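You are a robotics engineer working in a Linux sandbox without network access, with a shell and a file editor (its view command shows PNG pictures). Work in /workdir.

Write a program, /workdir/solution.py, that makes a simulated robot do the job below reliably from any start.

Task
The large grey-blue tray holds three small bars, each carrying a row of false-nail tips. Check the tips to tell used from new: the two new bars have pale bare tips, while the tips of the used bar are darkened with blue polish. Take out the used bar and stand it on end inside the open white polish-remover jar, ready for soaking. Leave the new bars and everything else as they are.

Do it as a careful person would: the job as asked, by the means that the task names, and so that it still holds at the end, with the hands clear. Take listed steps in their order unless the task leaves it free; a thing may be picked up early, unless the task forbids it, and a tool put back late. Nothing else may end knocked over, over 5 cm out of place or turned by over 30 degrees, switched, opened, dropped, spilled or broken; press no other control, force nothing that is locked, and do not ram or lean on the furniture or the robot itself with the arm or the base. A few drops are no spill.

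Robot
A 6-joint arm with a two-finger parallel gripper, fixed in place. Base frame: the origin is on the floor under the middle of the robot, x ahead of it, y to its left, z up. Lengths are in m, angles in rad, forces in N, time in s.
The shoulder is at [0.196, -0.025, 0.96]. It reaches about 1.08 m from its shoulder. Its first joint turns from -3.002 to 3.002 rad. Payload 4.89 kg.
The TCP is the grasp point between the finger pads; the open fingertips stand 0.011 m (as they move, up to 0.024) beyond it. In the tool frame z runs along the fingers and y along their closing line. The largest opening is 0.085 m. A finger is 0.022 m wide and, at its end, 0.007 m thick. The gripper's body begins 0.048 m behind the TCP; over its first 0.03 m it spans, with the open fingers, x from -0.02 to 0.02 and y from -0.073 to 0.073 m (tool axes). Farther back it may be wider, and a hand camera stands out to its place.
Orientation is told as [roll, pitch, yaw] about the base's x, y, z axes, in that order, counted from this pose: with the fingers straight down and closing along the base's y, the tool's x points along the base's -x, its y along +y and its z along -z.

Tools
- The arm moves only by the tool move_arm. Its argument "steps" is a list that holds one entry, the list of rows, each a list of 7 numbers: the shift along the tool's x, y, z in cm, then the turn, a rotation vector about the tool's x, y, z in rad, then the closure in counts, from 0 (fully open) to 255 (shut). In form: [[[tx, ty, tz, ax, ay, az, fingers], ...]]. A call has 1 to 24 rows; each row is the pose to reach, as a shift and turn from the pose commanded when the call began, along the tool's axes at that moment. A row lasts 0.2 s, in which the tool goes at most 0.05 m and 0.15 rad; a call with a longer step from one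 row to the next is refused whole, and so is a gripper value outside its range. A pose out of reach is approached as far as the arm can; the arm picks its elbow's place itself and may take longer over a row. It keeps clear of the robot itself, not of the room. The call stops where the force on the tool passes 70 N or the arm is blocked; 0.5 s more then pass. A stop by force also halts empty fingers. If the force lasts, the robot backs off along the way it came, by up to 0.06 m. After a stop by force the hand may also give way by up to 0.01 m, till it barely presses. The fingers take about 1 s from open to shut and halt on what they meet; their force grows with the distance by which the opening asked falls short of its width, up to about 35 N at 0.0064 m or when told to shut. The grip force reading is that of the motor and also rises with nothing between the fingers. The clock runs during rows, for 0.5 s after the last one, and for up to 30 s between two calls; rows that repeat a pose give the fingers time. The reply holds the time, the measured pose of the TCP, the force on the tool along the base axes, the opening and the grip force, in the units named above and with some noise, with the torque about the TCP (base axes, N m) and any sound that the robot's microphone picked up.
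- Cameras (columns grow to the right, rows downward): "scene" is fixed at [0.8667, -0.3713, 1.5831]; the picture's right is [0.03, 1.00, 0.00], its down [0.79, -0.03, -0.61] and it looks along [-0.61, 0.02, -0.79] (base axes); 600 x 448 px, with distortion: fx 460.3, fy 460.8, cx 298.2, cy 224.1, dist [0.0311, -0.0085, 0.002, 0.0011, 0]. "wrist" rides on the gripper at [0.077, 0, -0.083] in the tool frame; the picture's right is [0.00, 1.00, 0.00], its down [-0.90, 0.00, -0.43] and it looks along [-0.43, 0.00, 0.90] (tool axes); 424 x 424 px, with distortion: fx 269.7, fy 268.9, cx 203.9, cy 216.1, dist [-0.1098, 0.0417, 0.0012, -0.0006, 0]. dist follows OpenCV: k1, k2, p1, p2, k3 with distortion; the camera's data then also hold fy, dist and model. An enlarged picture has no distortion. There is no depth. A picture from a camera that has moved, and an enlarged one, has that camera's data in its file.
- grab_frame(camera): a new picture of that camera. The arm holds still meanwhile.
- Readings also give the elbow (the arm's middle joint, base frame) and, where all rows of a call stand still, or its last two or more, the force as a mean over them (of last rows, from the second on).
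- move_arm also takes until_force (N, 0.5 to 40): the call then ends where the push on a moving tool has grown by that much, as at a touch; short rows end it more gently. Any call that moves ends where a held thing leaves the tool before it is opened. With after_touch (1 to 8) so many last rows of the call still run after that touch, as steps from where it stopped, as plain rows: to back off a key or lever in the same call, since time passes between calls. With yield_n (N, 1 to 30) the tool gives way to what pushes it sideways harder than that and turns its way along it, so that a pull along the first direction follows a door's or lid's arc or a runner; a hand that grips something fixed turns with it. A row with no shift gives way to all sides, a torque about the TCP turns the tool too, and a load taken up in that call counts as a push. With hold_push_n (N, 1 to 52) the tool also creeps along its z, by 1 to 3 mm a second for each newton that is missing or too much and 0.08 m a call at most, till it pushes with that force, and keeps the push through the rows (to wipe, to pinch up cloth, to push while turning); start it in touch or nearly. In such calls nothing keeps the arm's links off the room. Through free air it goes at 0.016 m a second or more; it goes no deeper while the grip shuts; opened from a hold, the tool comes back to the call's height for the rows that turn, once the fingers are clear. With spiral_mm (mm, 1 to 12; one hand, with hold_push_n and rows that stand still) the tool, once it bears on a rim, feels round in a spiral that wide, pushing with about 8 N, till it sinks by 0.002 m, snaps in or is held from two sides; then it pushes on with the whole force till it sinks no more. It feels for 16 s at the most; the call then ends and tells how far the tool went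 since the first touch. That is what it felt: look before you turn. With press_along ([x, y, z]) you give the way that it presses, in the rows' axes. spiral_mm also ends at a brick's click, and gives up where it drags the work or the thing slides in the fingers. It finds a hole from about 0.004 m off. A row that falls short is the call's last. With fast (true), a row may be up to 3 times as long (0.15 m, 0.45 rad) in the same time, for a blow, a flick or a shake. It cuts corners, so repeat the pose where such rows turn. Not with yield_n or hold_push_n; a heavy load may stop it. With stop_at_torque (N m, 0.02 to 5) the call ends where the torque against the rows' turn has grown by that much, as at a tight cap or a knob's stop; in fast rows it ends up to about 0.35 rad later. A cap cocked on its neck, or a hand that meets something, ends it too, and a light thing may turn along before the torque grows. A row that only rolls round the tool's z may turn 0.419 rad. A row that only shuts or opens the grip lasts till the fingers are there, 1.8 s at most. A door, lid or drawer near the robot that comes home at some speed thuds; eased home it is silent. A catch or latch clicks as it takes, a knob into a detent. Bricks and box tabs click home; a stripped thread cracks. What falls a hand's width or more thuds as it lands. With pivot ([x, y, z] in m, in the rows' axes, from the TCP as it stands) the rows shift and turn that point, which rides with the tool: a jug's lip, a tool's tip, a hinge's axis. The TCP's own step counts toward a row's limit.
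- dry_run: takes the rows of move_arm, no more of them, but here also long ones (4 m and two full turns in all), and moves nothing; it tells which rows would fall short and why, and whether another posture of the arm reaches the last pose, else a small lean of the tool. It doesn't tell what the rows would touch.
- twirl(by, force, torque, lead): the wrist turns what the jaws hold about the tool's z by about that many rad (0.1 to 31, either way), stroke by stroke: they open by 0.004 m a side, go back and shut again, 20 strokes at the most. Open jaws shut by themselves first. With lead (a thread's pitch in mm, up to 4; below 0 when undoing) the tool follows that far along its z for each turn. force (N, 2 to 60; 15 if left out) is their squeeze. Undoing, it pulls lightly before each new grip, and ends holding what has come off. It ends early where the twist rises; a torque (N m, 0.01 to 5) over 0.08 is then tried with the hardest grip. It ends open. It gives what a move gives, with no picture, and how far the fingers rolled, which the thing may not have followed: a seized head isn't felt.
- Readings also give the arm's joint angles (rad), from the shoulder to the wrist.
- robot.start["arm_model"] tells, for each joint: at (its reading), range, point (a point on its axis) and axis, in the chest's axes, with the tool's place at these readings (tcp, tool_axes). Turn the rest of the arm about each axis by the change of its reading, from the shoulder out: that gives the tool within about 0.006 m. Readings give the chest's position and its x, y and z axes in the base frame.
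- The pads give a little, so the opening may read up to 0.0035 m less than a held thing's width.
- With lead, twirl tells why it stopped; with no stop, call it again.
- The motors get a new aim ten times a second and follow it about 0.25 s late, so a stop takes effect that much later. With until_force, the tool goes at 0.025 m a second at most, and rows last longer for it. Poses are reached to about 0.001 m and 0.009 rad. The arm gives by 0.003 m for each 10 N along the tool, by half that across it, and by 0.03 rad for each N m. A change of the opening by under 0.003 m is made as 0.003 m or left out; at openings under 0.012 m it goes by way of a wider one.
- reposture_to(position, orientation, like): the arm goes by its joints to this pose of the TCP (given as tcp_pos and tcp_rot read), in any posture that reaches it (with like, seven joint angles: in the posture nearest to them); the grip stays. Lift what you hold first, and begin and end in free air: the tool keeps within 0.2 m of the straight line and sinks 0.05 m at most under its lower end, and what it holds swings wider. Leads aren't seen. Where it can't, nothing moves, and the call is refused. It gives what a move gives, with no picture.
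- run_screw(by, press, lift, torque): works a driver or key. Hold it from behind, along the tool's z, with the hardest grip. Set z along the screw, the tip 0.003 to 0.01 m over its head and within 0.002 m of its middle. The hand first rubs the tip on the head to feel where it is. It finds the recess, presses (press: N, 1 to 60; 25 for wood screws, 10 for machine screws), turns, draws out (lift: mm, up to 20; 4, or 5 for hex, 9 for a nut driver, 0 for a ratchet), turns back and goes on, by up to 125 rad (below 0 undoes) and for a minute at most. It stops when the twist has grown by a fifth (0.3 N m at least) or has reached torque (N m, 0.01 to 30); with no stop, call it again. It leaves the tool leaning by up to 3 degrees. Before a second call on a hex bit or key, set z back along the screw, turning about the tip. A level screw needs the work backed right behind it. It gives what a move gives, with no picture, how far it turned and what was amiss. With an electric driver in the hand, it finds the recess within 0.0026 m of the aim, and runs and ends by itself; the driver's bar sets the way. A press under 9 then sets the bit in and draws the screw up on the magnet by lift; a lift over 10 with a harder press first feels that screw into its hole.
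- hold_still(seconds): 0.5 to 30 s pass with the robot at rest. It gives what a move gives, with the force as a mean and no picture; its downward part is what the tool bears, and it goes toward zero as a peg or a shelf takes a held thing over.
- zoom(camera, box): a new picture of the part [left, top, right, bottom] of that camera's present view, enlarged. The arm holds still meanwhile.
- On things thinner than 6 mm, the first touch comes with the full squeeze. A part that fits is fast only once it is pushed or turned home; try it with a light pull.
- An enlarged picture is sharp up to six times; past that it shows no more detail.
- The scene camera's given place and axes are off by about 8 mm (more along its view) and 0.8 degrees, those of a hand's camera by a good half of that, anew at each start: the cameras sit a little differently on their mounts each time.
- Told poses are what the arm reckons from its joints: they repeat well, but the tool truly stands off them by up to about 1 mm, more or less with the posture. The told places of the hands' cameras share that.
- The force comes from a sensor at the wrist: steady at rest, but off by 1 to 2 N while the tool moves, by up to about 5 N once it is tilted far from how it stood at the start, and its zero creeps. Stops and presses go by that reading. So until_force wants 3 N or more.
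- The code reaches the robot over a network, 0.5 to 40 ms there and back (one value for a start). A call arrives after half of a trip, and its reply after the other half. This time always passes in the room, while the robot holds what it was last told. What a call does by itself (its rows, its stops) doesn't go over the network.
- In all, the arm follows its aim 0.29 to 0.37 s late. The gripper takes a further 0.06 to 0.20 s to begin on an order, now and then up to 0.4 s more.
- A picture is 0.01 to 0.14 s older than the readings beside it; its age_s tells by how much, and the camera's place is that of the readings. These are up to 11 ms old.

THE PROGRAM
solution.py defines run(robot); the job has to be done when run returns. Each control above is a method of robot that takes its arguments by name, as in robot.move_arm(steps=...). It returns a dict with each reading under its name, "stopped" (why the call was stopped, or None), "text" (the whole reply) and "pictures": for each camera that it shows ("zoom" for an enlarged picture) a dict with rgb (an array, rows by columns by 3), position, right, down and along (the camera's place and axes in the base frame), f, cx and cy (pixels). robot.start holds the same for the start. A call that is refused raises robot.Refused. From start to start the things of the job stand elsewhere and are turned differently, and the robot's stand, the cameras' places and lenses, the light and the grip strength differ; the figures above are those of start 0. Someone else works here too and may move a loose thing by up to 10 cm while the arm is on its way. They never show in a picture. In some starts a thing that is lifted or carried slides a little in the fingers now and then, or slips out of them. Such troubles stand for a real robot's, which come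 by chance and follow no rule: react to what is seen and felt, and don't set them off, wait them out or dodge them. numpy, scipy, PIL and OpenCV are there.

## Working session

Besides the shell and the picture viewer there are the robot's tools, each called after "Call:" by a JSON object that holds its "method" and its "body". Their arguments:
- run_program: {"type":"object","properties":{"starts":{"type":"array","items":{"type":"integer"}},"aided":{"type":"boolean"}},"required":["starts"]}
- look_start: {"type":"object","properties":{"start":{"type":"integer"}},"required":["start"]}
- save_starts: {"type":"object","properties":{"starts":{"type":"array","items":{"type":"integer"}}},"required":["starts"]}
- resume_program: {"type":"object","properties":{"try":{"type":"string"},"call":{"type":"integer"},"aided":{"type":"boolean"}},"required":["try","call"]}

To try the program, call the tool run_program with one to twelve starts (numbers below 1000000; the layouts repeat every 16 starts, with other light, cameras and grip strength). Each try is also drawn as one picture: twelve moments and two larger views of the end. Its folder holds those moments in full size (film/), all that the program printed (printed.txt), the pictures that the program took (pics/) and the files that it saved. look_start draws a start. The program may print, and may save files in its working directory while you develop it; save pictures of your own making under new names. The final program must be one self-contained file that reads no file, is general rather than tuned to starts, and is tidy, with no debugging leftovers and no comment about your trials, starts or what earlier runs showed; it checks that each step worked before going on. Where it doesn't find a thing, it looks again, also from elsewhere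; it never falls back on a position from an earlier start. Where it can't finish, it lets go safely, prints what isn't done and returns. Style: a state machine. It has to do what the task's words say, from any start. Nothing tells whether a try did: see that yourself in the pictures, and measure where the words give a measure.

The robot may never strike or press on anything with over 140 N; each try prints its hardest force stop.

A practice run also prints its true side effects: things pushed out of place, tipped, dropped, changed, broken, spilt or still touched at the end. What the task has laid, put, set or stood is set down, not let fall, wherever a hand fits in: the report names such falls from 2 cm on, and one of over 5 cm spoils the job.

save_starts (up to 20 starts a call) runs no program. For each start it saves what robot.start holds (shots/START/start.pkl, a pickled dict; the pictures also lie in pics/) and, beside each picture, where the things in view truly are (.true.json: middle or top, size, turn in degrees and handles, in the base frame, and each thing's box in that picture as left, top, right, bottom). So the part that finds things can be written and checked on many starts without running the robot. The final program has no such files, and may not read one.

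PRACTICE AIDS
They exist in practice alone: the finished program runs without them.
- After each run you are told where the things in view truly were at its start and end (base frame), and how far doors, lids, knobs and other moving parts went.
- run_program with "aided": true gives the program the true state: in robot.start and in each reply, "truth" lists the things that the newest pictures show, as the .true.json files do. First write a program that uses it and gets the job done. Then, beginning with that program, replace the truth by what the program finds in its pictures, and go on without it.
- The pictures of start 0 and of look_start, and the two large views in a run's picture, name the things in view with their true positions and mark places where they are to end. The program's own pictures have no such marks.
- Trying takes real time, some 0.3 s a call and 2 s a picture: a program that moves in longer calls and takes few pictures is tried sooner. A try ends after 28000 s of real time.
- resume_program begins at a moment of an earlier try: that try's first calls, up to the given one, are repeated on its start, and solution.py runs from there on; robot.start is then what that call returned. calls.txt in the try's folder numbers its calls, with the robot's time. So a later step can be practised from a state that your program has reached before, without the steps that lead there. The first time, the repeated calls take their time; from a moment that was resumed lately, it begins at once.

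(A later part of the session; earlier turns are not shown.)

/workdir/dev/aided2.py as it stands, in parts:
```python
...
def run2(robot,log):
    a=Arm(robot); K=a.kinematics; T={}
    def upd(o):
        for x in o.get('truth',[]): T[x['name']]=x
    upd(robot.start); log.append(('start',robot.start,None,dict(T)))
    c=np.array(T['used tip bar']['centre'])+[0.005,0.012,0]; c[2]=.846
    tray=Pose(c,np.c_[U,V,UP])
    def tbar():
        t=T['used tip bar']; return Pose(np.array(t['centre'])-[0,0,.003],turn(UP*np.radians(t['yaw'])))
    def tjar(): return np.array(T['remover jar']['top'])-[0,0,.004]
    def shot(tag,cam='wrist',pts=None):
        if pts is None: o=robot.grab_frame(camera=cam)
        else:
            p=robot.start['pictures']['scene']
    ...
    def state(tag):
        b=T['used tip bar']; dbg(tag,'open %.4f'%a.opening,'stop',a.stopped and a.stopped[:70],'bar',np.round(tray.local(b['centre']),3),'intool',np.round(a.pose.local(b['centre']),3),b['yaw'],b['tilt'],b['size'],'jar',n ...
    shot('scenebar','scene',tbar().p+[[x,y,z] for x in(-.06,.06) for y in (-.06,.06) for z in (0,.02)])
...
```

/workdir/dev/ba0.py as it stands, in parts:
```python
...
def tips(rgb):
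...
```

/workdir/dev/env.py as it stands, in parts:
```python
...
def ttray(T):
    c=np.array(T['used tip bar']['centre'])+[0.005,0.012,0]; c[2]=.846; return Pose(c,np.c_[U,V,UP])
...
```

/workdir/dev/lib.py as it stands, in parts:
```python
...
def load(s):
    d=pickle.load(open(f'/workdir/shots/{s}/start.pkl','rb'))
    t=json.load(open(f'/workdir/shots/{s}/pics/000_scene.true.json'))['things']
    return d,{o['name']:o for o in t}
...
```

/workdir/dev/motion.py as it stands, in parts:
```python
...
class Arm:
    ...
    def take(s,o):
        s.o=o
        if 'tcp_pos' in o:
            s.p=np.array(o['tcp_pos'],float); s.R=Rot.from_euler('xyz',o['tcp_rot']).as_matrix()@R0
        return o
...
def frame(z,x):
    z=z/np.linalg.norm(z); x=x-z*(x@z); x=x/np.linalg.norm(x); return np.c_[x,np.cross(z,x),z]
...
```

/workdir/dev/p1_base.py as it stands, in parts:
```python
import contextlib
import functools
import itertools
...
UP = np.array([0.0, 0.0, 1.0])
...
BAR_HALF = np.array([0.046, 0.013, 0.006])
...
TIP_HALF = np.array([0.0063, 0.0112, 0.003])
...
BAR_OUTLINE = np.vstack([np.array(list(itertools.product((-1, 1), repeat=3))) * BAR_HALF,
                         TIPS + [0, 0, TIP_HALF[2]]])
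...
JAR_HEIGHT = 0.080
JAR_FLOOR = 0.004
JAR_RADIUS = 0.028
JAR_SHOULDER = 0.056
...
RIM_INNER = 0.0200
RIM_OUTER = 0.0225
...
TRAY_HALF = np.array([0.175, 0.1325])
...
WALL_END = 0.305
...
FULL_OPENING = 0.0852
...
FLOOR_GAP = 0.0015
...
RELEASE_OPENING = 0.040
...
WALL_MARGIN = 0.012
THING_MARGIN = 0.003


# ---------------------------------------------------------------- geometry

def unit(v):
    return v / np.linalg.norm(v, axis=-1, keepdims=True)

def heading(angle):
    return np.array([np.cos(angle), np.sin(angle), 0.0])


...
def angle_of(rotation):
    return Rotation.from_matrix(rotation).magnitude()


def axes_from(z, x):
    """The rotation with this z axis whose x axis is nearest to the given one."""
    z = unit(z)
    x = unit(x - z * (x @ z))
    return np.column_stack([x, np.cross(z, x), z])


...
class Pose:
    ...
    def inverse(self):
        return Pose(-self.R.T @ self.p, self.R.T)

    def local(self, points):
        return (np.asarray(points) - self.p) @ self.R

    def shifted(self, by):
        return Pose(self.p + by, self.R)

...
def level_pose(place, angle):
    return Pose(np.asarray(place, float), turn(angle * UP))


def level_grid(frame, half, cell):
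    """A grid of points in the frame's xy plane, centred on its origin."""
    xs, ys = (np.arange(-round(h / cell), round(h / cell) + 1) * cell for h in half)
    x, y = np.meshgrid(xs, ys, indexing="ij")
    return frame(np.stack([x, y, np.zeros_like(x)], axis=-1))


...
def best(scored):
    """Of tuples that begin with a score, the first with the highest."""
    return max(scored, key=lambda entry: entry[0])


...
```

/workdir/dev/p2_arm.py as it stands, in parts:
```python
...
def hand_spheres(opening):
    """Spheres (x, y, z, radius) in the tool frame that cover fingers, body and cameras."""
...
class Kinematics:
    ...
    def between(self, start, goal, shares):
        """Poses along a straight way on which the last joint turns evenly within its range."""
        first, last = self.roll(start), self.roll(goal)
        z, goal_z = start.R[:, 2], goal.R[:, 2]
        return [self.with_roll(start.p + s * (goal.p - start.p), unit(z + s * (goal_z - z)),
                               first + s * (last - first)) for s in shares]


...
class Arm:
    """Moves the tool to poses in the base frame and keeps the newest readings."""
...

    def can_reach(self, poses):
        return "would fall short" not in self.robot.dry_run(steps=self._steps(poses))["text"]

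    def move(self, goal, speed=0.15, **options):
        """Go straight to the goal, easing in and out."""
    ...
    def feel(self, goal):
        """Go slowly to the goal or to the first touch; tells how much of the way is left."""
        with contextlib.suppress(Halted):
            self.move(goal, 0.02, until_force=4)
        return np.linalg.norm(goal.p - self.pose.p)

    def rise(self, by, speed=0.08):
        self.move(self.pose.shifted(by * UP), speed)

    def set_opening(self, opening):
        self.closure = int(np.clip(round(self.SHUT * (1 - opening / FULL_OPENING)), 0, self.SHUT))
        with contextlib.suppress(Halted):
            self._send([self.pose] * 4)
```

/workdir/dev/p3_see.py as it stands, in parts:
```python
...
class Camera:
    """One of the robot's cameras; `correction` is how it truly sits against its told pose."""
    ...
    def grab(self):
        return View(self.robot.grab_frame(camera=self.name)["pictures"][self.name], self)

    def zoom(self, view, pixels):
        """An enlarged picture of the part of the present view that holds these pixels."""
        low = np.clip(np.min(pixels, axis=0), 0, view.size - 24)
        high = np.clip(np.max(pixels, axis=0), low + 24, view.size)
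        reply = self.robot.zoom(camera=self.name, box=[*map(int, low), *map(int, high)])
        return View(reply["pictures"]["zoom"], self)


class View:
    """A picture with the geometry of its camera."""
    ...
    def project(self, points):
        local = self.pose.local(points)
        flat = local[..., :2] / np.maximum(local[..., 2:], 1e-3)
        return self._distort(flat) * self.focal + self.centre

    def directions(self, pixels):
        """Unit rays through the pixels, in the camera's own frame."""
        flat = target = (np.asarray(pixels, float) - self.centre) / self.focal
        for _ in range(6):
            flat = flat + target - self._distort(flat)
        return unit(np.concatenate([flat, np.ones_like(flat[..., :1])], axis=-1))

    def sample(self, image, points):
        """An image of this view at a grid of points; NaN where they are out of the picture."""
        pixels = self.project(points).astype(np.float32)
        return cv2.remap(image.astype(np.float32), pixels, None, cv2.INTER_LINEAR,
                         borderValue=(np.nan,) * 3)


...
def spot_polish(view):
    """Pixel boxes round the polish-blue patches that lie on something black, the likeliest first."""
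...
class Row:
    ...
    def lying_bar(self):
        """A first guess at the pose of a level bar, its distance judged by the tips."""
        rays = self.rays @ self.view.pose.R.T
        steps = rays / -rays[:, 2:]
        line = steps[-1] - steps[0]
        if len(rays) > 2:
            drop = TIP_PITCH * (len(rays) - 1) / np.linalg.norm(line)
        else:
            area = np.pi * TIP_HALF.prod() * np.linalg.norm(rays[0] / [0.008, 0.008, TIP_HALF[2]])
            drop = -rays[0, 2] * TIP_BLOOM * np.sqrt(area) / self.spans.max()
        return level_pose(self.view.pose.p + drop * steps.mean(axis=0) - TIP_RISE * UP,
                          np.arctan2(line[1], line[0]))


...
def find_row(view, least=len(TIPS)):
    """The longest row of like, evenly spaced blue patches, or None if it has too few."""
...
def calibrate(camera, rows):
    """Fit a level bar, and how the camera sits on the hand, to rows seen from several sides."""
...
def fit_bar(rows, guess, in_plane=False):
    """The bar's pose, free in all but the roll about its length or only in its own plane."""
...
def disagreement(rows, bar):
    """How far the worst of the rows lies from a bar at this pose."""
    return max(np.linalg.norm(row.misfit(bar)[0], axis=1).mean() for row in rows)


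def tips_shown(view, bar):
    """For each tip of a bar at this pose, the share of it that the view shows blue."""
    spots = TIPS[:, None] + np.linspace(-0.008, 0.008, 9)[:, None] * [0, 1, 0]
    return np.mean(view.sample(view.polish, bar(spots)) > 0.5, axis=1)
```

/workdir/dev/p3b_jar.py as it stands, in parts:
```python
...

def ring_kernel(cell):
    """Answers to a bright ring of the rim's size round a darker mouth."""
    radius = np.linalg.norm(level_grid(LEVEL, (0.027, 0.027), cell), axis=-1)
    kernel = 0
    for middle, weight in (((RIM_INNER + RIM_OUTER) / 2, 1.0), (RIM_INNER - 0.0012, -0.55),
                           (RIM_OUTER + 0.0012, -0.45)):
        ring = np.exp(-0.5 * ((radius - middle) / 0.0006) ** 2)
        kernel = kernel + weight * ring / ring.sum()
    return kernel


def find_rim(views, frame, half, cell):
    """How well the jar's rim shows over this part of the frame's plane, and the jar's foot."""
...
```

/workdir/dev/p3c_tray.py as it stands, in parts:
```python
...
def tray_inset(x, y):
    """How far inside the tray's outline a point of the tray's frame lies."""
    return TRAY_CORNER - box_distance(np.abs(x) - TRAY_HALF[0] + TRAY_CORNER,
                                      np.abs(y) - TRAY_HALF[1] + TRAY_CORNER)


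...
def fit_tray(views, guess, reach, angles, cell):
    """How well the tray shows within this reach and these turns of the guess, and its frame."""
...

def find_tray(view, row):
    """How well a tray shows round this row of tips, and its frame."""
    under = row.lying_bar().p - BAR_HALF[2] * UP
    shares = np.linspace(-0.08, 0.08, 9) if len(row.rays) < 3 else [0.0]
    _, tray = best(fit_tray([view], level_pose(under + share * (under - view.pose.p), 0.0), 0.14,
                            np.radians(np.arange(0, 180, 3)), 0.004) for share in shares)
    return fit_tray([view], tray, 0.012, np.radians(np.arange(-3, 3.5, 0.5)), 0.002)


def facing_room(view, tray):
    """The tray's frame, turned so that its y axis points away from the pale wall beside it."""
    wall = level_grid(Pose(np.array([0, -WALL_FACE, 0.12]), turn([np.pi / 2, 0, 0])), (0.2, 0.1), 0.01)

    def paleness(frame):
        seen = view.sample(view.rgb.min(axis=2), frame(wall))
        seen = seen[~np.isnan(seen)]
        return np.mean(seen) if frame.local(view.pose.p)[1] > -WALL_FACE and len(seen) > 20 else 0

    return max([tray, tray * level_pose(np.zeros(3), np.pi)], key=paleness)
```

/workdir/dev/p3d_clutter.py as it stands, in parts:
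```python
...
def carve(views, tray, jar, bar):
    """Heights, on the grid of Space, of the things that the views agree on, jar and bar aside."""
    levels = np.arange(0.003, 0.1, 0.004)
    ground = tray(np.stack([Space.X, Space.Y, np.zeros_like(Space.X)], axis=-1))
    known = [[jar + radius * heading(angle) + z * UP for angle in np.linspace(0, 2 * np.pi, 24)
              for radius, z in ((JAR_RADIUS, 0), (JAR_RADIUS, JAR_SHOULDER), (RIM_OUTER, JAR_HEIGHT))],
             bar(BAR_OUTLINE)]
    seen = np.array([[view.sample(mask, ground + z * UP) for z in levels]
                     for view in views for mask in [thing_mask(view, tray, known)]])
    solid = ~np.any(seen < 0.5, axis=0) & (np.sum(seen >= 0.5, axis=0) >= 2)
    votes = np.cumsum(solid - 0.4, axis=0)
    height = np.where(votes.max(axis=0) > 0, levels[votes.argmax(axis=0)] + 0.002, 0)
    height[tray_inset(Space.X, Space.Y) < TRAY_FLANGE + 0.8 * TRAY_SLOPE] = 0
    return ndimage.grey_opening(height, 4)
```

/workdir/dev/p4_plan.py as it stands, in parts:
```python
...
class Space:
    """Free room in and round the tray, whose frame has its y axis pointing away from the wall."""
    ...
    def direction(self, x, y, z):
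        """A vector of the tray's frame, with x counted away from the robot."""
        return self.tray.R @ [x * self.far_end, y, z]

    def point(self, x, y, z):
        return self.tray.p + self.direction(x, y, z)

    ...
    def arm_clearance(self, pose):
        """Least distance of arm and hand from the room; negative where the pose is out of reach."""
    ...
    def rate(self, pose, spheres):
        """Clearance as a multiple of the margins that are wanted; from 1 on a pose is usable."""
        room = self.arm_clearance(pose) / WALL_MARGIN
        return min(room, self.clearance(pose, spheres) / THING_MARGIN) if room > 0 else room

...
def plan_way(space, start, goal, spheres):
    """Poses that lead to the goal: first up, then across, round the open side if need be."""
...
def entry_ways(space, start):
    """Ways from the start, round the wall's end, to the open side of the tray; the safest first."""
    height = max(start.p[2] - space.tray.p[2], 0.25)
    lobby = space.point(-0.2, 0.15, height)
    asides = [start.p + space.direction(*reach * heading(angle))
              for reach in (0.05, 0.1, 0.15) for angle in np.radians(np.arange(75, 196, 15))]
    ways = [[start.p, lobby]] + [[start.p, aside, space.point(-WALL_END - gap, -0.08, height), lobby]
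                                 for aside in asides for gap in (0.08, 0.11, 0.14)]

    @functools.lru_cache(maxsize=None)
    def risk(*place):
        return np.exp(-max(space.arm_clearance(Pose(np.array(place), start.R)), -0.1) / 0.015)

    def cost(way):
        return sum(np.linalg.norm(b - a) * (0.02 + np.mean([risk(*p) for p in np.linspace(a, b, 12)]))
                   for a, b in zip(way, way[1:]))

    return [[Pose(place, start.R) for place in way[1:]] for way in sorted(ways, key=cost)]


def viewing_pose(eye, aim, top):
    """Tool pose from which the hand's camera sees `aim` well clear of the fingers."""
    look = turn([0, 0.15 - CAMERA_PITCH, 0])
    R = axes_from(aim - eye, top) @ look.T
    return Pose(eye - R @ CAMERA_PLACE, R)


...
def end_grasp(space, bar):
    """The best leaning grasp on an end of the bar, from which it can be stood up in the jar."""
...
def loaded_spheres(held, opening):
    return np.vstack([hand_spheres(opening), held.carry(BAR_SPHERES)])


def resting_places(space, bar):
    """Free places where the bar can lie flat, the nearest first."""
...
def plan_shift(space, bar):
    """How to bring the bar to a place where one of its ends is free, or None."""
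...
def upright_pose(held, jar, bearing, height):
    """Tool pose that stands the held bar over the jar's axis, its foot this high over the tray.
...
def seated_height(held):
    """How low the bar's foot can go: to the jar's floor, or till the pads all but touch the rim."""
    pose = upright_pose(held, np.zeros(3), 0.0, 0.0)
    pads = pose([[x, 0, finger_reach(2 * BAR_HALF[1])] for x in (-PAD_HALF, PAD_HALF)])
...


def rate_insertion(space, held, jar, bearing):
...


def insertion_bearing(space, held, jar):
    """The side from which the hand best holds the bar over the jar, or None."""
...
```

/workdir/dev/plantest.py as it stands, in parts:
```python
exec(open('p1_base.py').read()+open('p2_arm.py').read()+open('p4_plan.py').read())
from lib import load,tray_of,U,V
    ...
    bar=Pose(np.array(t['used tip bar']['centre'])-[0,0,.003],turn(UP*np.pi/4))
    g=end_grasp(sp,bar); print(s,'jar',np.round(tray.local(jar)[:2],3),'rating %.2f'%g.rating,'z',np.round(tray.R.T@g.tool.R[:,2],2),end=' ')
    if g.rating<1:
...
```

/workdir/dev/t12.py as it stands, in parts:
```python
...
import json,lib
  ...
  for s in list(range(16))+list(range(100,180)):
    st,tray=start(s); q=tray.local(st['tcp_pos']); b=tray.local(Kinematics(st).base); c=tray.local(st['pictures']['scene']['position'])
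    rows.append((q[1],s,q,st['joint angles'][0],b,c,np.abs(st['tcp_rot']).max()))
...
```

View /tmp/a.png

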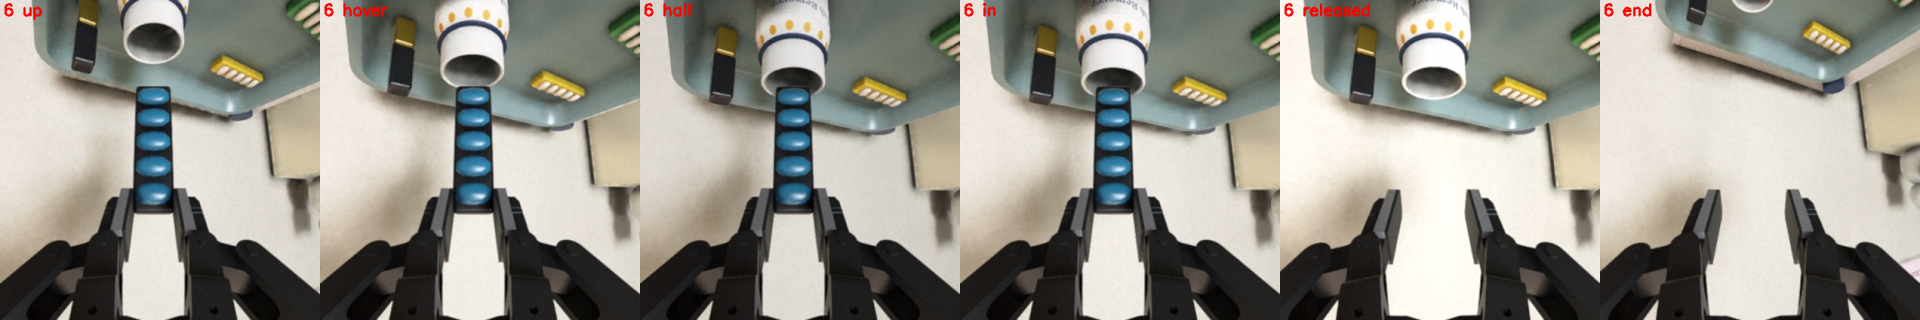

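```bash
cd /workdir/dev
cat > p5_job.py <<'EOF'
# ---------------------------------------------------------------- the job

class Job:
    """The state machine: each state is a method that returns the next state, or None at the end."""

    # Where the hand's camera looks from and which way is up in its picture, in the tray's frame.
    VIEWPOINTS = [((0.0, 0.15, 0.31), (0, 1, 0)), ((-0.03, 0.29, 0.21), (0, 1, 0)),
                  ((-0.2, 0.21, 0.23), (-1, 1, 0)), ((-0.22, 0.04, 0.27), (-1, 0, 0)),
                  ((-0.12, -0.08, 0.29), (0, -1, 0)), ((0.045, -0.07, 0.28), (0, -1, 0))]
    MOST_VISITS = {"locate_tray": 4, "enter": 3, "align": 24, "give_up": 1}
    USUAL_VISITS = 8
    HOVER = JAR_HEIGHT + 0.010
    OVER_JAR = JAR_HEIGHT + 0.035

    def __init__(self, robot):
        self.robot = robot
        self.arm = Arm(robot)
        self.scene, self.wrist = Camera(robot, "scene"), Camera(robot, "wrist")
        self.calibrated = False
        self.tray = self.space = self.jar = self.bar = self.missed = None
        self.grasp = self.shift = self.held = self.bearing = None
        self.clutter = 0.0
        self.trouble = "the tray was not found"

    def run(self):
        state, visits = self.locate_tray, collections.Counter()
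        while state:
            name = state.__name__
            visits[name] += 1
            if visits[name] > self.MOST_VISITS.get(name, self.USUAL_VISITS):
                state = self.give_up
                continue
            try:
                state = state()
            except (Halted, self.robot.Refused) as error:
                self.trouble = f"a move failed in '{name}' ({error})"
                state = self.recover if self.calibrated else self.locate_tray

    def fail(self, trouble, state):
        self.trouble = trouble
        return state

    # ------------------------------------------------------------ helpers

    def update_space(self):
        self.space = Space(self.tray, self.arm.kinematics, self.jar, self.clutter)

    def travel(self, goal):
        if self.arm.holding:
            spheres, speed = loaded_spheres(self.held, self.arm.opening), 0.1
        else:
            spheres, speed = hand_spheres(self.arm.opening), 0.15
        for pose in plan_way(self.space, self.arm.pose, goal, spheres):
            self.arm.move(pose, speed)

    def look_round(self):
        """Views of the tray from each viewpoint that the arm can safely take."""
        for eye, top in self.VIEWPOINTS:
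            pose = viewing_pose(self.space.point(*eye), self.space.point(0, 0, 0.01),
                                self.space.direction(*top))
            if self.space.arm_clearance(pose) > WALL_MARGIN:
                self.travel(pose)
                yield self.wrist.grab()

    def row_in_tray(self, view):
        for box in spot_polish(view):
            ray = view.pose.R @ view.directions(box.mean(axis=0))
            x, y, _ = self.tray.local(view.pose.p + ray * (self.tray.p - view.pose.p)[2] / ray[2])
            row = tray_inset(x, y) > -0.02 and find_row(self.wrist.zoom(view, box))
            if row:
                return row
        return None

    def row_of(self, view, bar):
        return find_row(self.wrist.zoom(view, view.project(bar(BAR_OUTLINE * [1.2, 1.6, 2.0]))))

    def refit_tray(self, views, rows):
        floor = calibrate(self.wrist, rows).p[2] - BAR_HALF[2] if rows else self.tray.p[2]
        score, tray = fit_tray(views, Pose(np.r_[self.tray.p[:2], floor], self.tray.R), 0.06,
                               np.radians(np.arange(-6, 6.5, 0.5)), 0.0015)
        if score > TRAY_SCORE:
            self.tray = tray
            self.update_space()

    def measure_jar(self, view):
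        """The jar's foot, from a close look where it was or else wherever a rim shows; or None."""
        _, elsewhere = find_rim([view], self.tray, TRAY_HALF - 0.04, 0.001)
        for guess in (self.jar, elsewhere):
            close = self.wrist.zoom(view, view.project(jar_outline(guess, 0.05)))
            score, jar = find_rim([close], Pose(guess, self.tray.R), (0.012, 0.012), 0.0004)
            if score > CLOSE_RIM_SCORE:
                return jar
        return None

    def set_down(self, place):
        self.arm.feel(place * self.held.inverse())
        self.arm.set_opening(self.grasp.opening)
        self.bar = place
        self.arm.rise(0.1)

    # ------------------------------------------------------------ states

    def locate_tray(self):
        """Find the tray by the polish in it; failing that, lift the hand and look again."""
        for camera in (self.scene, self.wrist):
            view, finds = camera.grab(), []
            for box in spot_polish(view)[:6]:
                row = find_row(camera.zoom(view, box), least=1)
                score, tray = find_tray(view, row) if row else (0.0, None)
                if score > TRAY_SCORE and 0.4 < np.linalg.norm(tray.p - self.arm.kinematics.base) < 1.0:
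                    finds.append(((len(row.rays) > 2, score), tray))
                    if len(row.rays) > 2:
                        break
            if finds:
                self.tray = facing_room(view, best(finds)[1])
                self.update_space()
                return self.enter
        self.arm.rise(0.06)
        return self.locate_tray

    def enter(self):
        """Bring the hand to the tray's open side; after a touch, keep wider of the wall's end."""
        ways = entry_ways(self.space, self.arm.pose)
        way = next((way for way in ways if self.arm.can_reach(way)), None)
        if way is None:
            return self.fail("there is no way to the tray", self.give_up)
        for goal in way:
            start = self.arm.pose
            poses = self.arm.kinematics.between(start, goal, np.linspace(0, 1, 12))
            tight = min(map(self.space.arm_clearance, poses)) < 0.06
            try:
                self.arm.move(goal, **({"speed": 0.025, "until_force": 8} if tight else {}))
            except Halted:
                self.arm.move(start, 0.05)
                self.tray = self.tray.shifted(self.space.direction(-0.02, 0, 0))
                self.update_space()
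                return self.fail("the way to the tray is blocked", self.enter)
        return self.survey

    def survey(self):
        """Look at the tray from all round and find the used bar, the jar and what else is there."""
        views, rows = [], []
        for view in self.look_round():
            views.append(view)
            rows += filter(None, [self.row_in_tray(view)])
            if not self.calibrated:
                self.refit_tray(views, rows)
        score, jar = find_rim(views, self.tray, TRAY_HALF - 0.04, 0.001)
        if score < RIM_SCORE:
            return self.fail("the jar was not found", self.survey)
        self.jar = jar
        if not rows:
            if sum(polish_in_mouth(view, jar) for view in views) > 1:
                return self.finish
            return self.fail("the used bar was not found", self.survey)
        bar = fit_bar(rows, rows[0].lying_bar()) if self.calibrated else calibrate(self.wrist, rows)
        if disagreement(rows, bar) > 0.003:
            return self.fail("the used bar did not keep still", self.survey)
        self.bar, self.calibrated = bar, True
        self.clutter = carve(views, self.tray, jar, bar)
        self.update_space()
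        return self.plan

    def plan(self):
        """Choose a grasp on an end of the bar or, if both are hemmed in, how to move it first."""
        self.grasp, self.shift = end_grasp(self.space, self.bar), None
        if self.grasp.rating < 1:
            self.shift = plan_shift(self.space, self.bar)
            if not self.shift:
                return self.fail("there is no room to grasp the used bar", self.survey)
            self.grasp = self.shift.grasp
        return self.approach

    def approach(self):
        """Come down over the bar, checking from afar and from close by that nothing has moved."""
        self.travel(self.grasp.tool.shifted(0.1 * UP))
        self.arm.set_opening(self.grasp.opening)
        view = self.wrist.grab()
        score, jar = find_rim([view], self.tray, TRAY_HALF - 0.04, 0.001)
        if score > CLOSE_RIM_SCORE and np.linalg.norm(jar - self.jar) > 0.008:
            return self.fail("the jar has been moved", self.recover)
        row = self.row_of(view, self.bar)
        if row:
            bar = fit_bar([row], self.bar, in_plane=True)
            if np.linalg.norm(bar.p - self.bar.p) > 0.004 or angle_of(bar.R.T @ self.bar.R) > 0.07:
                return self.fail("the used bar has been moved", self.recover)
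            self.grasp.tool = bar * self.bar.inverse() * self.grasp.tool
            self.bar = bar
        self.arm.move(self.grasp.tool.shifted(0.1 * UP), 0.05)
        if self.arm.feel(self.grasp.tool.shifted(0.02 * UP)) > 0.004:
            return self.fail("something is in the hand's way", self.recover)
        confirmed = self.missed is not None and np.linalg.norm(self.missed - self.bar.p) < 0.003
        if not confirmed and tips_shown(self.wrist.grab(), self.bar).min() < 0.5:
            self.missed = self.bar.p
            return self.fail("the used bar has been moved", self.recover)
        return self.grip

    def grip(self):
        if self.arm.feel(self.grasp.tool) > 0.004:
            return self.fail("something is in the fingers' way", self.recover)
        if self.arm.stopped:
            self.arm.rise(FLOOR_GAP, 0.02)
        self.arm.set_opening(0.0)
        if abs(self.arm.opening - 2 * BAR_HALF[1]) > 0.004:
            self.arm.set_opening(self.grasp.opening)
            return self.fail("the fingers missed the used bar", self.recover)
        self.held = self.arm.pose.inverse() * self.bar
        return self.move_aside if self.shift else self.stand_up

    def move_aside(self):
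        """Carry the bar low to where one of its ends can be grasped."""
        self.arm.rise(self.shift.lift, 0.05)
        self.arm.move((self.shift.place * self.held.inverse()).shifted(self.shift.lift * UP), 0.05)
        self.set_down(self.shift.place)
        return self.plan

    def stand_up(self):
        """Lift the bar and turn it on end over the jar."""
        self.bearing = insertion_bearing(self.space, self.held, self.jar)
        if self.bearing is None:
            return self.fail("there is no room for the hand beside the jar", self.put_back)
        self.travel(upright_pose(self.held, self.jar, self.bearing, self.OVER_JAR))
        return self.align

    def align(self):
        """Measure the bar in the fingers and the jar under it, until they are in line."""
        if not self.arm.holding:
            return self.fail("the used bar slipped out", self.recover)
        view = self.wrist.grab()
        row = self.row_of(view, self.arm.pose * self.held)
        if row:
            self.held = self.arm.pose.inverse() * fit_bar([row], self.arm.pose * self.held)
        if seated_height(self.held) > JAR_FLOOR + 0.015:
            return self.fail("the used bar has slid too far into the fingers", self.put_back)
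        jar = self.measure_jar(view)
        if jar is None:
            return self.fail("the jar has been moved", self.seek_jar)
        moved = np.linalg.norm(jar - self.jar) > 0.008
        self.jar = jar
        if moved:
            self.update_space()
        if moved or rate_insertion(self.space, self.held, jar, self.bearing) < 0.5:
            return self.stand_up
        goal = upright_pose(self.held, jar, self.bearing, self.HOVER)
        step = self.arm.pose.inverse() * goal
        in_line = np.linalg.norm(step(self.held.p) - self.held.p) < 0.003 and angle_of(step.R) < 0.035
        self.arm.move(goal, 0.05)
        return self.insert if in_line else self.align

    def seek_jar(self):
        views = list(itertools.islice(self.look_round(), 4))
        score, jar = find_rim(views, self.tray, TRAY_HALF - 0.04, 0.001)
        if score < RIM_SCORE:
            return self.fail("the jar was not found", self.seek_jar)
        self.jar = jar
        self.update_space()
        return self.stand_up

    def insert(self):
        """Lower the bar into the jar; it is in when it has gone down and the jar hides its tips."""
        above = self.arm.pose
        left = self.arm.feel(upright_pose(self.held, self.jar, self.bearing, seated_height(self.held)))
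        if not self.arm.holding:
            return self.fail("the used bar slipped out", self.recover)
        if left < 0.006 and np.median(tips_shown(self.wrist.grab(), self.arm.pose * self.held)) < 0.3:
            return self.release
        self.arm.move(above.shifted((self.OVER_JAR - self.HOVER) * UP), 0.03)
        return self.fail("the used bar did not go into the jar", self.align)

    def release(self):
        self.arm.set_opening(RELEASE_OPENING)
        self.arm.move(self.arm.pose.shifted(0.03 * (UP - self.arm.pose.R[:, 2])), 0.05)
        self.arm.rise(0.06)
        return self.verify

    def verify(self):
        view = self.wrist.grab()
        if polish_in_mouth(self.wrist.zoom(view, view.project(jar_outline(self.jar, 0.05))), self.jar):
            return self.finish
        return self.fail("the used bar does not show in the jar", self.recover)

    def finish(self):
        print("Done: the used bar stands on end in the jar.")

    def put_back(self):
        """Lay the held bar down again, as near as there is room to where it lay."""
        for place in resting_places(self.space, self.bar):
            tool = place * self.held.inverse()
            if self.space.rate(tool.shifted(0.008 * UP), hand_spheres(self.grasp.opening)) >= 1:
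                self.travel(tool.shifted(0.1 * UP))
                self.set_down(place)
                return self.recover
        return self.fail("there is no room to lay the used bar down", self.seek_jar)

    def recover(self):
        """Get clear of the tray, lay down what is held, and start over with a look round."""
        self.arm.rise(max(0.01, self.tray.p[2] + 0.14 - self.arm.pose.p[2]), 0.05)
        if self.arm.holding:
            return self.put_back
        self.arm.set_opening(FULL_OPENING)
        return self.survey

    def give_up(self):
        trouble = self.trouble
        with contextlib.suppress(Halted, self.robot.Refused):
            if self.arm.holding:
                self.put_back()
            if self.calibrated:
                self.recover()
        print(f"Not done: the used bar is not standing in the jar, as {trouble}.")


def run(robot):
    Job(robot).run()
EOF
python3 - <<'EOF'
s=open('p1_base.py').read()
s=s.replace("import contextlib\n","import collections\nimport contextlib\n")
s=s.replace('''THING_MARGIN = 0.003
''','''THING_MARGIN = 0.003

# How well a thing has to show to count as found.
TRAY_SCORE = 0.07
RIM_SCORE = 0.15
CLOSE_RIM_SCORE = 0.27
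''')
open('p1_base.py','w').write(s)
s=open('p3b_jar.py').read()
s=s.replace('''def ring_kernel''','''def jar_outline(jar, bottom=0.0):
    """Points round the jar from this height up."""
    rings = ((JAR_RADIUS, bottom), (JAR_RADIUS, JAR_SHOULDER), (RIM_OUTER, JAR_HEIGHT))
    return np.array([jar + radius * heading(angle) + z * UP
                     for angle in np.linspace(0, 2 * np.pi, 24) for radius, z in rings])


def ring_kernel''')
s+='''

def polish_in_mouth(view, jar):
    """Whether a good part of a blue tip shows in the jar's mouth."""
    mouth = jar + JAR_HEIGHT * UP
    facing = Pose(mouth + 0.004 * UP, axes_from(mouth - view.pose.p, heading(0.0)))
    grid = level_grid(facing, (RIM_INNER, RIM_INNER), 0.001)
    inside = np.linalg.norm(grid - facing.p, axis=-1) < RIM_INNER
    return np.sum(view.sample(view.polish, grid)[inside] > 0.5) > 50
'''
open('p3b_jar.py','w').write(s)
s=open('p3d_clutter.py').read()
i=s.index("    known = [[jar"); j=s.index("    seen = ")
s=s[:i]+"    known = [jar_outline(jar), bar(BAR_OUTLINE)]\n"+s[j:]
open('p3d_clutter.py','w').write(s)
s=open('p2_arm.py').read()
s=s.replace('''    def can_reach(self, poses):
        return''','''    def can_reach(self, way):
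        poses = [pose for start, goal in zip([self.pose, *way], way)
                 for pose in self.kinematics.between(start, goal, np.linspace(0, 1, 8)[1:])]
        return''')
open('p2_arm.py','w').write(s)
EOF
cat > head.py <<'EOF'
"""Stand the used nail-tip bar, the one with blue tips, on end in the open polish-remover jar.

The bar is gripped at one end with the hand leaning, so that a quarter turn stands it up and the
fingers stay outside the jar. Lengths are in metres, angles in radians.
"""

EOF
cat > wrap.py <<'EOF'


# ======== development wrapper
import pickle, time
def run(robot):
    log=[]; T={}; t0=time.time()
    class Proxy:
        Refused=robot.Refused; start=robot.start
        def __getattr__(s,name):
            def call(**kw):
                o=getattr(robot,name)(**kw)
                for x in o.get('truth',[]) or []: T[x['name']]=x
                if o.get('pictures') and name in('grab_frame','zoom'):
                    log.append((cur[0]+('Z' if name=='zoom' else ''),o,(job.arm.pose.p,job.arm.pose.R,job.arm.opening),dict(T)))
                if o.get('stopped'): dbg('   stop:',o['stopped'][:150],o.get('contact_force'))
                if 't' in o: cur[1]=o['t']
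                return o
            return call
    def dbg(*a):
        with open('dbg.txt','a') as f: print(*a,file=f)
    for x in robot.start.get('truth',[]) or []: T[x['name']]=x
    log.append(('start',robot.start,None,dict(T)))
    cur=['',0]; job=Job(Proxy()); seq=[]; snaps=[]
    def wrapped(name,f):
        def g():
            cur[0]=name; before=job.trouble; job.trouble=None
            try: nxt=f()
            except Exception as e:
                dbg(name,'EXC',repr(e)[:200]); seq.append(name+'!('+str(e)[:60]+')'); raise
            finally:
                tr=job.trouble; job.trouble=tr or before
            seq.append(name+(f'({tr})' if tr else ''))
            r=lambda v:np.round(1e3*np.asarray(v),1)
            m=[name,'->',nxt and nxt.__name__,tr or '','t %.0f'%cur[1],'open %.4f'%job.arm.opening]
            b=T.get('used tip bar'); j=T.get('remover jar')
            if job.tray is not None:
                if name in('locate_tray','survey'): m+=['tray',np.round(job.tray.p,4),'%.1f'%np.degrees(np.arctan2(job.tray.R[1,0],job.tray.R[0,0]))]
                if b: m+=['bar',r(job.tray.local(b['centre'])),b['yaw'],b['tilt']]
                if b and job.bar is not None and name in('survey','approach'): m+=['err',r(job.bar([0,0,.003])-b['centre'])]
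                if b and name=='align': m+=['held',r(job.held.p),'seat',r(seated_height(job.held))]
                if j and job.jar is not None and name in('survey','align'): m+=['jarerr',r(job.jar+[0,0,.004]-j['top'])]
                if name=='plan': m+=['rating %.2f'%job.grasp.rating,'shift' if job.shift else '']
            dbg(*m)
            snaps.append((name,{k:(v.p,v.R) if isinstance(v,Pose) else v for k,v in vars(job).items() if k in('tray','jar','bar','held','bearing','clutter')},(job.wrist.correction.p,job.wrist.correction.R)))
            return nxt
        g.__name__=name; return g
    for name in 'locate_tray enter survey plan approach grip move_aside stand_up align seek_jar insert release verify finish put_back recover give_up'.split():
        setattr(job,name,wrapped(name,getattr(job,name)))
    try: job.run()
    finally:
        print(' '.join(s for s in seq if s not in('plan','grip','release','verify','finish')))
        dbg('real %.0f s'%(time.time()-t0)); pickle.dump(log,open('log.pkl','wb')); pickle.dump(snaps,open('snaps.pkl','wb'))
EOF
cat > build.sh <<'EOF'
#!/bin/bash
cd /workdir/dev
python3 - "$1" <<'PY'
import sys
parts=[open(f+'.py').read().strip('\n') for f in 'p1_base p2_arm p3_see p3b_jar p3c_tray p3d_clutter p4_plan p5_job'.split()]
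s=open('head.py').read()+'\n\n\n'.join(parts)+'\n'
if sys.argv[1]=='dev': s+=open('wrap.py').read()
open('/workdir/solution.py','w').write(s)
PY
python3 -c "import runpy; runpy.run_path('/workdir/solution.py')"; wc -l /workdir/solution.py
EOF
chmod +x build.sh; ./build.sh dev
cat > t25.py <<'EOF'
from t12 import *
import time
for s in range(16):
    L=log(s); cam=Camera(None,'scene'); v=View(L[0][1]['pictures']['scene'],cam); tray=ttray(L[0][3])
    z=[View(pic(o),cam) for tag,o,a,T in L if tag=='scenebar'][0]
    row=find_row(z,least=1); out=[]
    for r in (row,Row(z,row.rays[2:3],row.spans[2:3]) if len(row.rays)>2 else row):
        sc,T=find_tray(v,r); T=facing_room(v,T); out+=[len(r.rays),'%.3f'%sc,np.round(1e3*(r.lying_bar().p-tbar(L[0][3]).p)),np.round(tray.local(T.p)*1e3),'%.1f'%np.degrees(np.arctan2((tray.R.T@T.R)[1,0],(tray.R.T@T.R)[0,0]))]
    w=Camera(None,'w'); e=[(tag,polish_in_mouth(View(pic(o),w),tjar(T))) for tag,o,a,T in L[1:] if tag in('end','endjar','view0','view1','view2','view3') and 'remover jar' in T]
    print(s,*out,[int(x[1]) for x in e])
for s in (159,123,23,155,135,161,144,0,1):
    st,tray=start(s) if s!=23 else (pickle.load(open('/workdir/runs/010_start23/log.pkl','rb'))[0][1],ttray(log(7)[0][3]))
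    class R: start=st
    a=Arm(R); sp=Space(tray,a.kinematics); t0=time.time(); ways=entry_ways(sp,a.pose)
    print(s,np.round(tray.local(a.pose.p),3),'c0 %.3f'%sp.arm_clearance(a.pose),'%.1fs'%(time.time()-t0))
    for w in ways[:2]: print('   ',[np.round(tray.local(p.p)[:2],2) for p in w],'%.3f'%min(sp.arm_clearance(q) for p0,p1 in zip([a.pose]+w,w) for q in a.kinematics.between(p0,p1,np.linspace(0,1,14))))
EOF
python3 t25.py
```

```text
1266 /workdir/solution.py
0 5 0.137 [-3. -7. 13.] [ 7. -7. 13.] 1.0 1 0.160 [ 1. -6. 23.] [  1. -14.  -6.] -0.5 [0, 0, 0, 0, 1, 1]
1 5 0.087 [-0.  8.  3.] [3. 3. 3.] -2.0 1 0.125 [2. 7. 7.] [-23.   3. -17.] -0.0 [0, 0, 0, 0, 1, 1]
2 5 0.127 [ -3. -16.   5.] [ 14. -12.   5.] 0.5 1 0.134 [ 11. -15.  27.] [  9. -16.  -0.] -0.0 [0, 0, 0, 0, 1, 1]
3 5 0.123 [ 9.  3. -0.] [ 8. 11. -0.] 0.5 1 0.141 [12.  3.  5.] [ 3.  6. -7.] -0.0 [0, 0, 0, 0, 1, 1]
4 5 0.182 [-0.  3. -7.] [-0.  4. -7.] -1.0 1 0.192 [ 8. 19. 17.] [  4. -10. -24.] -0.5 [0, 0, 0, 0, 1, 1]
5 5 0.153 [-8.  5.  5.] [-7.  0.  5.] 0.5 1 0.177 [ 5.  7. 23.] [-11.  -5.  -2.] -0.0 [0, 0, 0, 0, 1, 1]
6 5 0.131 [ 3. -3.  5.] [8. 2. 5.] -0.5 1 0.170 [ 7. -1. 18.] [  4.  -7. -11.] -0.5 [0, 0, 0, 0, 0, 0]
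7 5 0.221 [-20.  -5.  -7.] [-10. -16.  -7.] -0.0 1 0.212 [-18.   8.   5.] [ -5. -23. -19.] -0.5 [0, 0, 0, 0, 1, 1]
8 5 0.157 [19. -1.  3.] [18. 15.  3.] -3.0 1 0.151 [37. 11. 23.] [19. 17.  5.] -3.0 [0, 0, 0, 0, 1, 1]
9 5 0.095 [13.  6. 13.] [-0. 33. 13.] -0.0 1 0.123 [ -3. -13.  -3.] [-15.  72.  42.] 0.5 [0, 0, 0, 0, 1, 1]
10 5 0.088 [ -6.   2. -13.] [ -4.  -3. -13.] 3.0 1 0.108 [-1.  1. -3.] [-25.  -8. -44.] 2.5 [0, 1, 1]
11 5 0.130 [-10.  -5.  -9.] [-3. -5. -9.] -1.5 1 0.130 [ 2. 20. 13.] [-11.   7.  -1.] -0.0 [0, 0, 0, 0, 1, 1]
12 5 0.100 [ -7. -16.  12.] [  9. -15.  12.] -0.5 1 0.128 [ -4. -17.  16.] [-12. -22.  -9.] -0.5 [0, 0, 0, 0, 1, 1]
13 5 0.154 [-4. -8.  2.] [ 3. -6.  2.] 0.5 1 0.176 [ 2.  3. 23.] [  4. -12.  -4.] 0.5 [0, 0, 0, 1, 1]
14 5 0.154 [ 3. -3. -8.] [10.  0. -8.] -1.5 1 0.162 [25. -3. 10.] [  6.  -2. -12.] -1.5 [0, 0, 0, 0, 1, 1]
15 4 0.209 [ 15.  12. -12.] [  4.  12. -12.] -0.0 1 0.206 [ 9. 10. -9.] [  9.   7. -21.] -0.0 [0, 0, 0, 0, 1, 1]
159 [-0.297 -0.428  0.29 ] c0 0.011 0.2s
    [array([-0.45, -0.43]), array([-0.44, -0.08]), array([-0.2 ,  0.15])] 0.011
    [array([-0.44, -0.39]), array([-0.44, -0.08]), array([-0.2 ,  0.15])] 0.011
123 [-0.293 -0.403  0.318] c0 0.007 0.2s
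    [array([-0.44, -0.4 ]), array([-0.44, -0.08]), array([-0.2 ,  0.15])] 0.007
    [array([-0.44, -0.44]), array([-0.44, -0.08]), array([-0.2 ,  0.15])] 0.007
23 [-0.32  -0.373  0.303] c0 0.006 0.2s
    [array([-0.42, -0.4 ]), array([-0.44, -0.08]), array([-0.2 ,  0.15])] 0.006
    [array([-0.46, -0.41]), array([-0.44, -0.08]), array([-0.2 ,  0.15])] 0.006
155 [-0.386 -0.364  0.314] c0 0.039 0.1s
    [array([-0.47, -0.31]), array([-0.44, -0.08]), array([-0.2 ,  0.15])] 0.039
    [array([-0.48, -0.34]), array([-0.44, -0.08]), array([-0.2 ,  0.15])] 0.039
135 [-0.288 -0.149  0.248] c0 0.002 0.2s
    [array([-0.3, -0.1]), array([-0.38, -0.08]), array([-0.2 ,  0.15])] 0.002
    [array([-0.29, -0.1 ]), array([-0.38, -0.08]), array([-0.2 ,  0.15])] 0.002
161 [-0.262 -0.135  0.306] c0 0.001 0.2s
    [array([-0.3, -0.1]), array([-0.38, -0.08]), array([-0.2 ,  0.15])] 0.001
    [array([-0.29, -0.09]), array([-0.38, -0.08]), array([-0.2 ,  0.15])] 0.001
144 [-0.26  -0.147  0.292] c0 -0.007 0.1s
    [array([-0.3 , -0.11]), array([-0.38, -0.08]), array([-0.2 ,  0.15])] -0.007
    [array([-0.29, -0.1 ]), array([-0.38, -0.08]), array([-0.2 ,  0.15])] -0.007
0 [-0.395 -0.291  0.278] c0 0.032 0.1s
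    [array([-0.44, -0.28]), array([-0.44, -0.08]), array([-0.2 ,  0.15])] 0.032
    [array([-0.44, -0.27]), array([-0.44, -0.08]), array([-0.2 ,  0.15])] 0.032
1 [-0.125  0.138  0.308] c0 0.155 0.2s
    [array([-0.2 ,  0.15])] 0.155
    [array([-0.17,  0.12]), array([-0.38, -0.08]), array([-0.2 ,  0.15])] 0.080
```

```bash
cd /workdir/dev
python3 - <<'EOF'
s=open('p3c_tray.py').read()
i=s.index('def find_tray'); j=s.index('def facing_room')
s=s[:i]+'''def find_tray(view, row):
    """How well a tray shows round this row of tips, and its frame."""
    under = level_pose(row.lying_bar().p - BAR_HALF[2] * UP, 0.0)
    score, tray = fit_tray([view], under, 0.14, np.radians(np.arange(0, 180, 3)), 0.004)
    return score, fit_tray([view], tray, 0.012, np.radians(np.arange(-3, 3.5, 0.5)), 0.002)[1]


'''+s[j:]
open('p3c_tray.py','w').write(s)
s=open('p3_see.py').read()
s=s.replace("[0.008, 0.008, TIP_HALF[2]]","[0.007, 0.007, TIP_HALF[2]]")
open('p3_see.py','w').write(s)
s=open('p4_plan.py').read()
s=s.replace('''    ways = [[start.p, lobby]] + [[start.p, aside, space.point(-WALL_END - gap, -0.08, height), lobby]
                                 for aside in asides for gap in (0.08, 0.11, 0.14)]
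''','''    lanes = [[]] + [[space.point(-WALL_END - gap, -0.08, height)] for gap in (0.08, 0.11, 0.14)]
    ways = [[start.p, lobby]] + [[start.p, aside, *lane, lobby] for aside in asides for lane in lanes]
''')
s=s.replace('''    @functools.lru_cache(maxsize=None)
    def risk(*place):
        return np.exp(-max(space.arm_clearance(Pose(np.array(place), start.R)), -0.1) / 0.015)
''','''    def risk(place):
        return np.exp(-max(space.arm_clearance(Pose(place, start.R)), -0.1) / 0.015)
''').replace("risk(*p)","risk(p)")
open('p4_plan.py','w').write(s)
EOF
./build.sh dev; python3 t25.py
```

```text
1263 /workdir/solution.py
0 5 0.193 [-3. -7. 13.] [ 7. -7. 13.] 1.0 1 0.171 [ 0. -6. 21.] [10.  0. 21.] -0.0 [0, 0, 0, 0, 1, 1]
1 5 0.130 [-0.  8.  3.] [3. 3. 3.] -2.0 1 0.127 [1. 8. 4.] [4. 3. 4.] -2.5 [0, 0, 0, 0, 1, 1]
2 5 0.155 [ -3. -16.   5.] [ 14. -12.   5.] 0.5 1 0.125 [  9. -15.  24.] [28.  1. 24.] -0.0 [0, 0, 0, 0, 1, 1]
3 5 0.156 [ 9.  3. -0.] [ 8. 11. -0.] 0.5 1 0.151 [11.  3.  2.] [11. 12.  2.] 0.5 [0, 0, 0, 0, 1, 1]
4 5 0.259 [-0.  3. -7.] [-0.  4. -7.] -1.0 1 0.211 [ 6. 15. 11.] [-9. 20. 11.] -2.0 [0, 0, 0, 0, 1, 1]
5 5 0.194 [-8.  5.  5.] [-7.  0.  5.] 0.5 1 0.146 [ 3.  6. 20.] [ 5. 13. 20.] -0.0 [0, 0, 0, 0, 1, 1]
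6 5 0.189 [ 3. -3.  5.] [8. 2. 5.] -0.5 1 0.162 [ 7. -1. 17.] [14.  9. 17.] -0.5 [0, 0, 0, 0, 0, 0]
7 5 0.273 [-20.  -5.  -7.] [-10. -16.  -7.] -0.0 1 0.243 [-19.   2.   0.] [-11. -10.   0.] -0.5 [0, 0, 0, 0, 1, 1]
8 5 0.206 [19. -1.  3.] [18. 15.  3.] -3.0 1 0.151 [33.  8. 19.] [28. 32. 19.] -0.0 [0, 0, 0, 0, 1, 1]
9 5 0.145 [13.  6. 13.] [-0. 33. 13.] -0.0 1 0.151 [-13. -26. -14.] [ 11.   1. -14.] 1.0 [0, 0, 0, 0, 1, 1]
10 5 0.130 [ -6.   2. -13.] [ -4.  -3. -13.] 3.0 1 0.113 [-2.  1. -4.] [ 4.  3. -4.] 1.0 [0, 1, 1]
11 5 0.213 [-10.  -5.  -9.] [-3. -5. -9.] -1.5 1 0.212 [-3. 10.  4.] [-15.  12.   4.] -0.0 [0, 0, 0, 0, 1, 1]
12 5 0.148 [ -7. -16.  12.] [  9. -15.  12.] -0.5 1 0.147 [ -7. -16.  13.] [  9. -15.  13.] -0.5 [0, 0, 0, 0, 1, 1]
13 5 0.203 [-4. -8.  2.] [ 3. -6.  2.] 0.5 1 0.170 [ 1.  2. 20.] [-7.  9. 20.] -0.0 [0, 0, 0, 1, 1]
14 5 0.185 [ 3. -3. -8.] [10.  0. -8.] -1.5 1 0.153 [17. -3.  4.] [25.  7.  4.] -1.5 [0, 0, 0, 0, 1, 1]
15 4 0.261 [ 15.  12. -12.] [  4.  12. -12.] -0.0 1 0.266 [  9.   3. -15.] [  4.  11. -15.] -0.0 [0, 0, 0, 0, 1, 1]
159 [-0.297 -0.428  0.29 ] c0 0.011 0.5s
    [array([-0.45, -0.43]), array([-0.44, -0.08]), array([-0.2 ,  0.15])] 0.011
    [array([-0.44, -0.39]), array([-0.44, -0.08]), array([-0.2 ,  0.15])] 0.011
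123 [-0.293 -0.403  0.318] c0 0.007 0.5s
    [array([-0.44, -0.4 ]), array([-0.44, -0.08]), array([-0.2 ,  0.15])] 0.007
    [array([-0.44, -0.44]), array([-0.44, -0.08]), array([-0.2 ,  0.15])] 0.007
23 [-0.32  -0.373  0.303] c0 0.006 0.5s
    [array([-0.42, -0.4 ]), array([-0.44, -0.08]), array([-0.2 ,  0.15])] 0.006
    [array([-0.46, -0.41]), array([-0.44, -0.08]), array([-0.2 ,  0.15])] 0.006
155 [-0.386 -0.364  0.314] c0 0.039 0.5s
    [array([-0.47, -0.31]), array([-0.44, -0.08]), array([-0.2 ,  0.15])] 0.039
    [array([-0.48, -0.34]), array([-0.44, -0.08]), array([-0.2 ,  0.15])] 0.039
135 [-0.288 -0.149  0.248] c0 0.002 0.5s
    [array([-0.3, -0.1]), array([-0.2 ,  0.15])] 0.002
    [array([-0.29, -0.1 ]), array([-0.2 ,  0.15])] 0.002
161 [-0.262 -0.135  0.306] c0 0.001 0.5s
    [array([-0.29, -0.09]), array([-0.2 ,  0.15])] 0.001
    [array([-0.3, -0.1]), array([-0.2 ,  0.15])] 0.001
144 [-0.26  -0.147  0.292] c0 -0.007 0.5s
    [array([-0.3 , -0.11]), array([-0.2 ,  0.15])] -0.007
    [array([-0.29, -0.1 ]), array([-0.2 ,  0.15])] -0.007
0 [-0.395 -0.291  0.278] c0 0.032 0.5s
    [array([-0.44, -0.28]), array([-0.44, -0.08]), array([-0.2 ,  0.15])] 0.032
    [array([-0.44, -0.27]), array([-0.44, -0.08]), array([-0.2 ,  0.15])] 0.032
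1 [-0.125  0.138  0.308] c0 0.155 0.5s
    [array([-0.2 ,  0.15])] 0.155
    [array([-0.17,  0.15]), array([-0.2 ,  0.15])] 0.155
```

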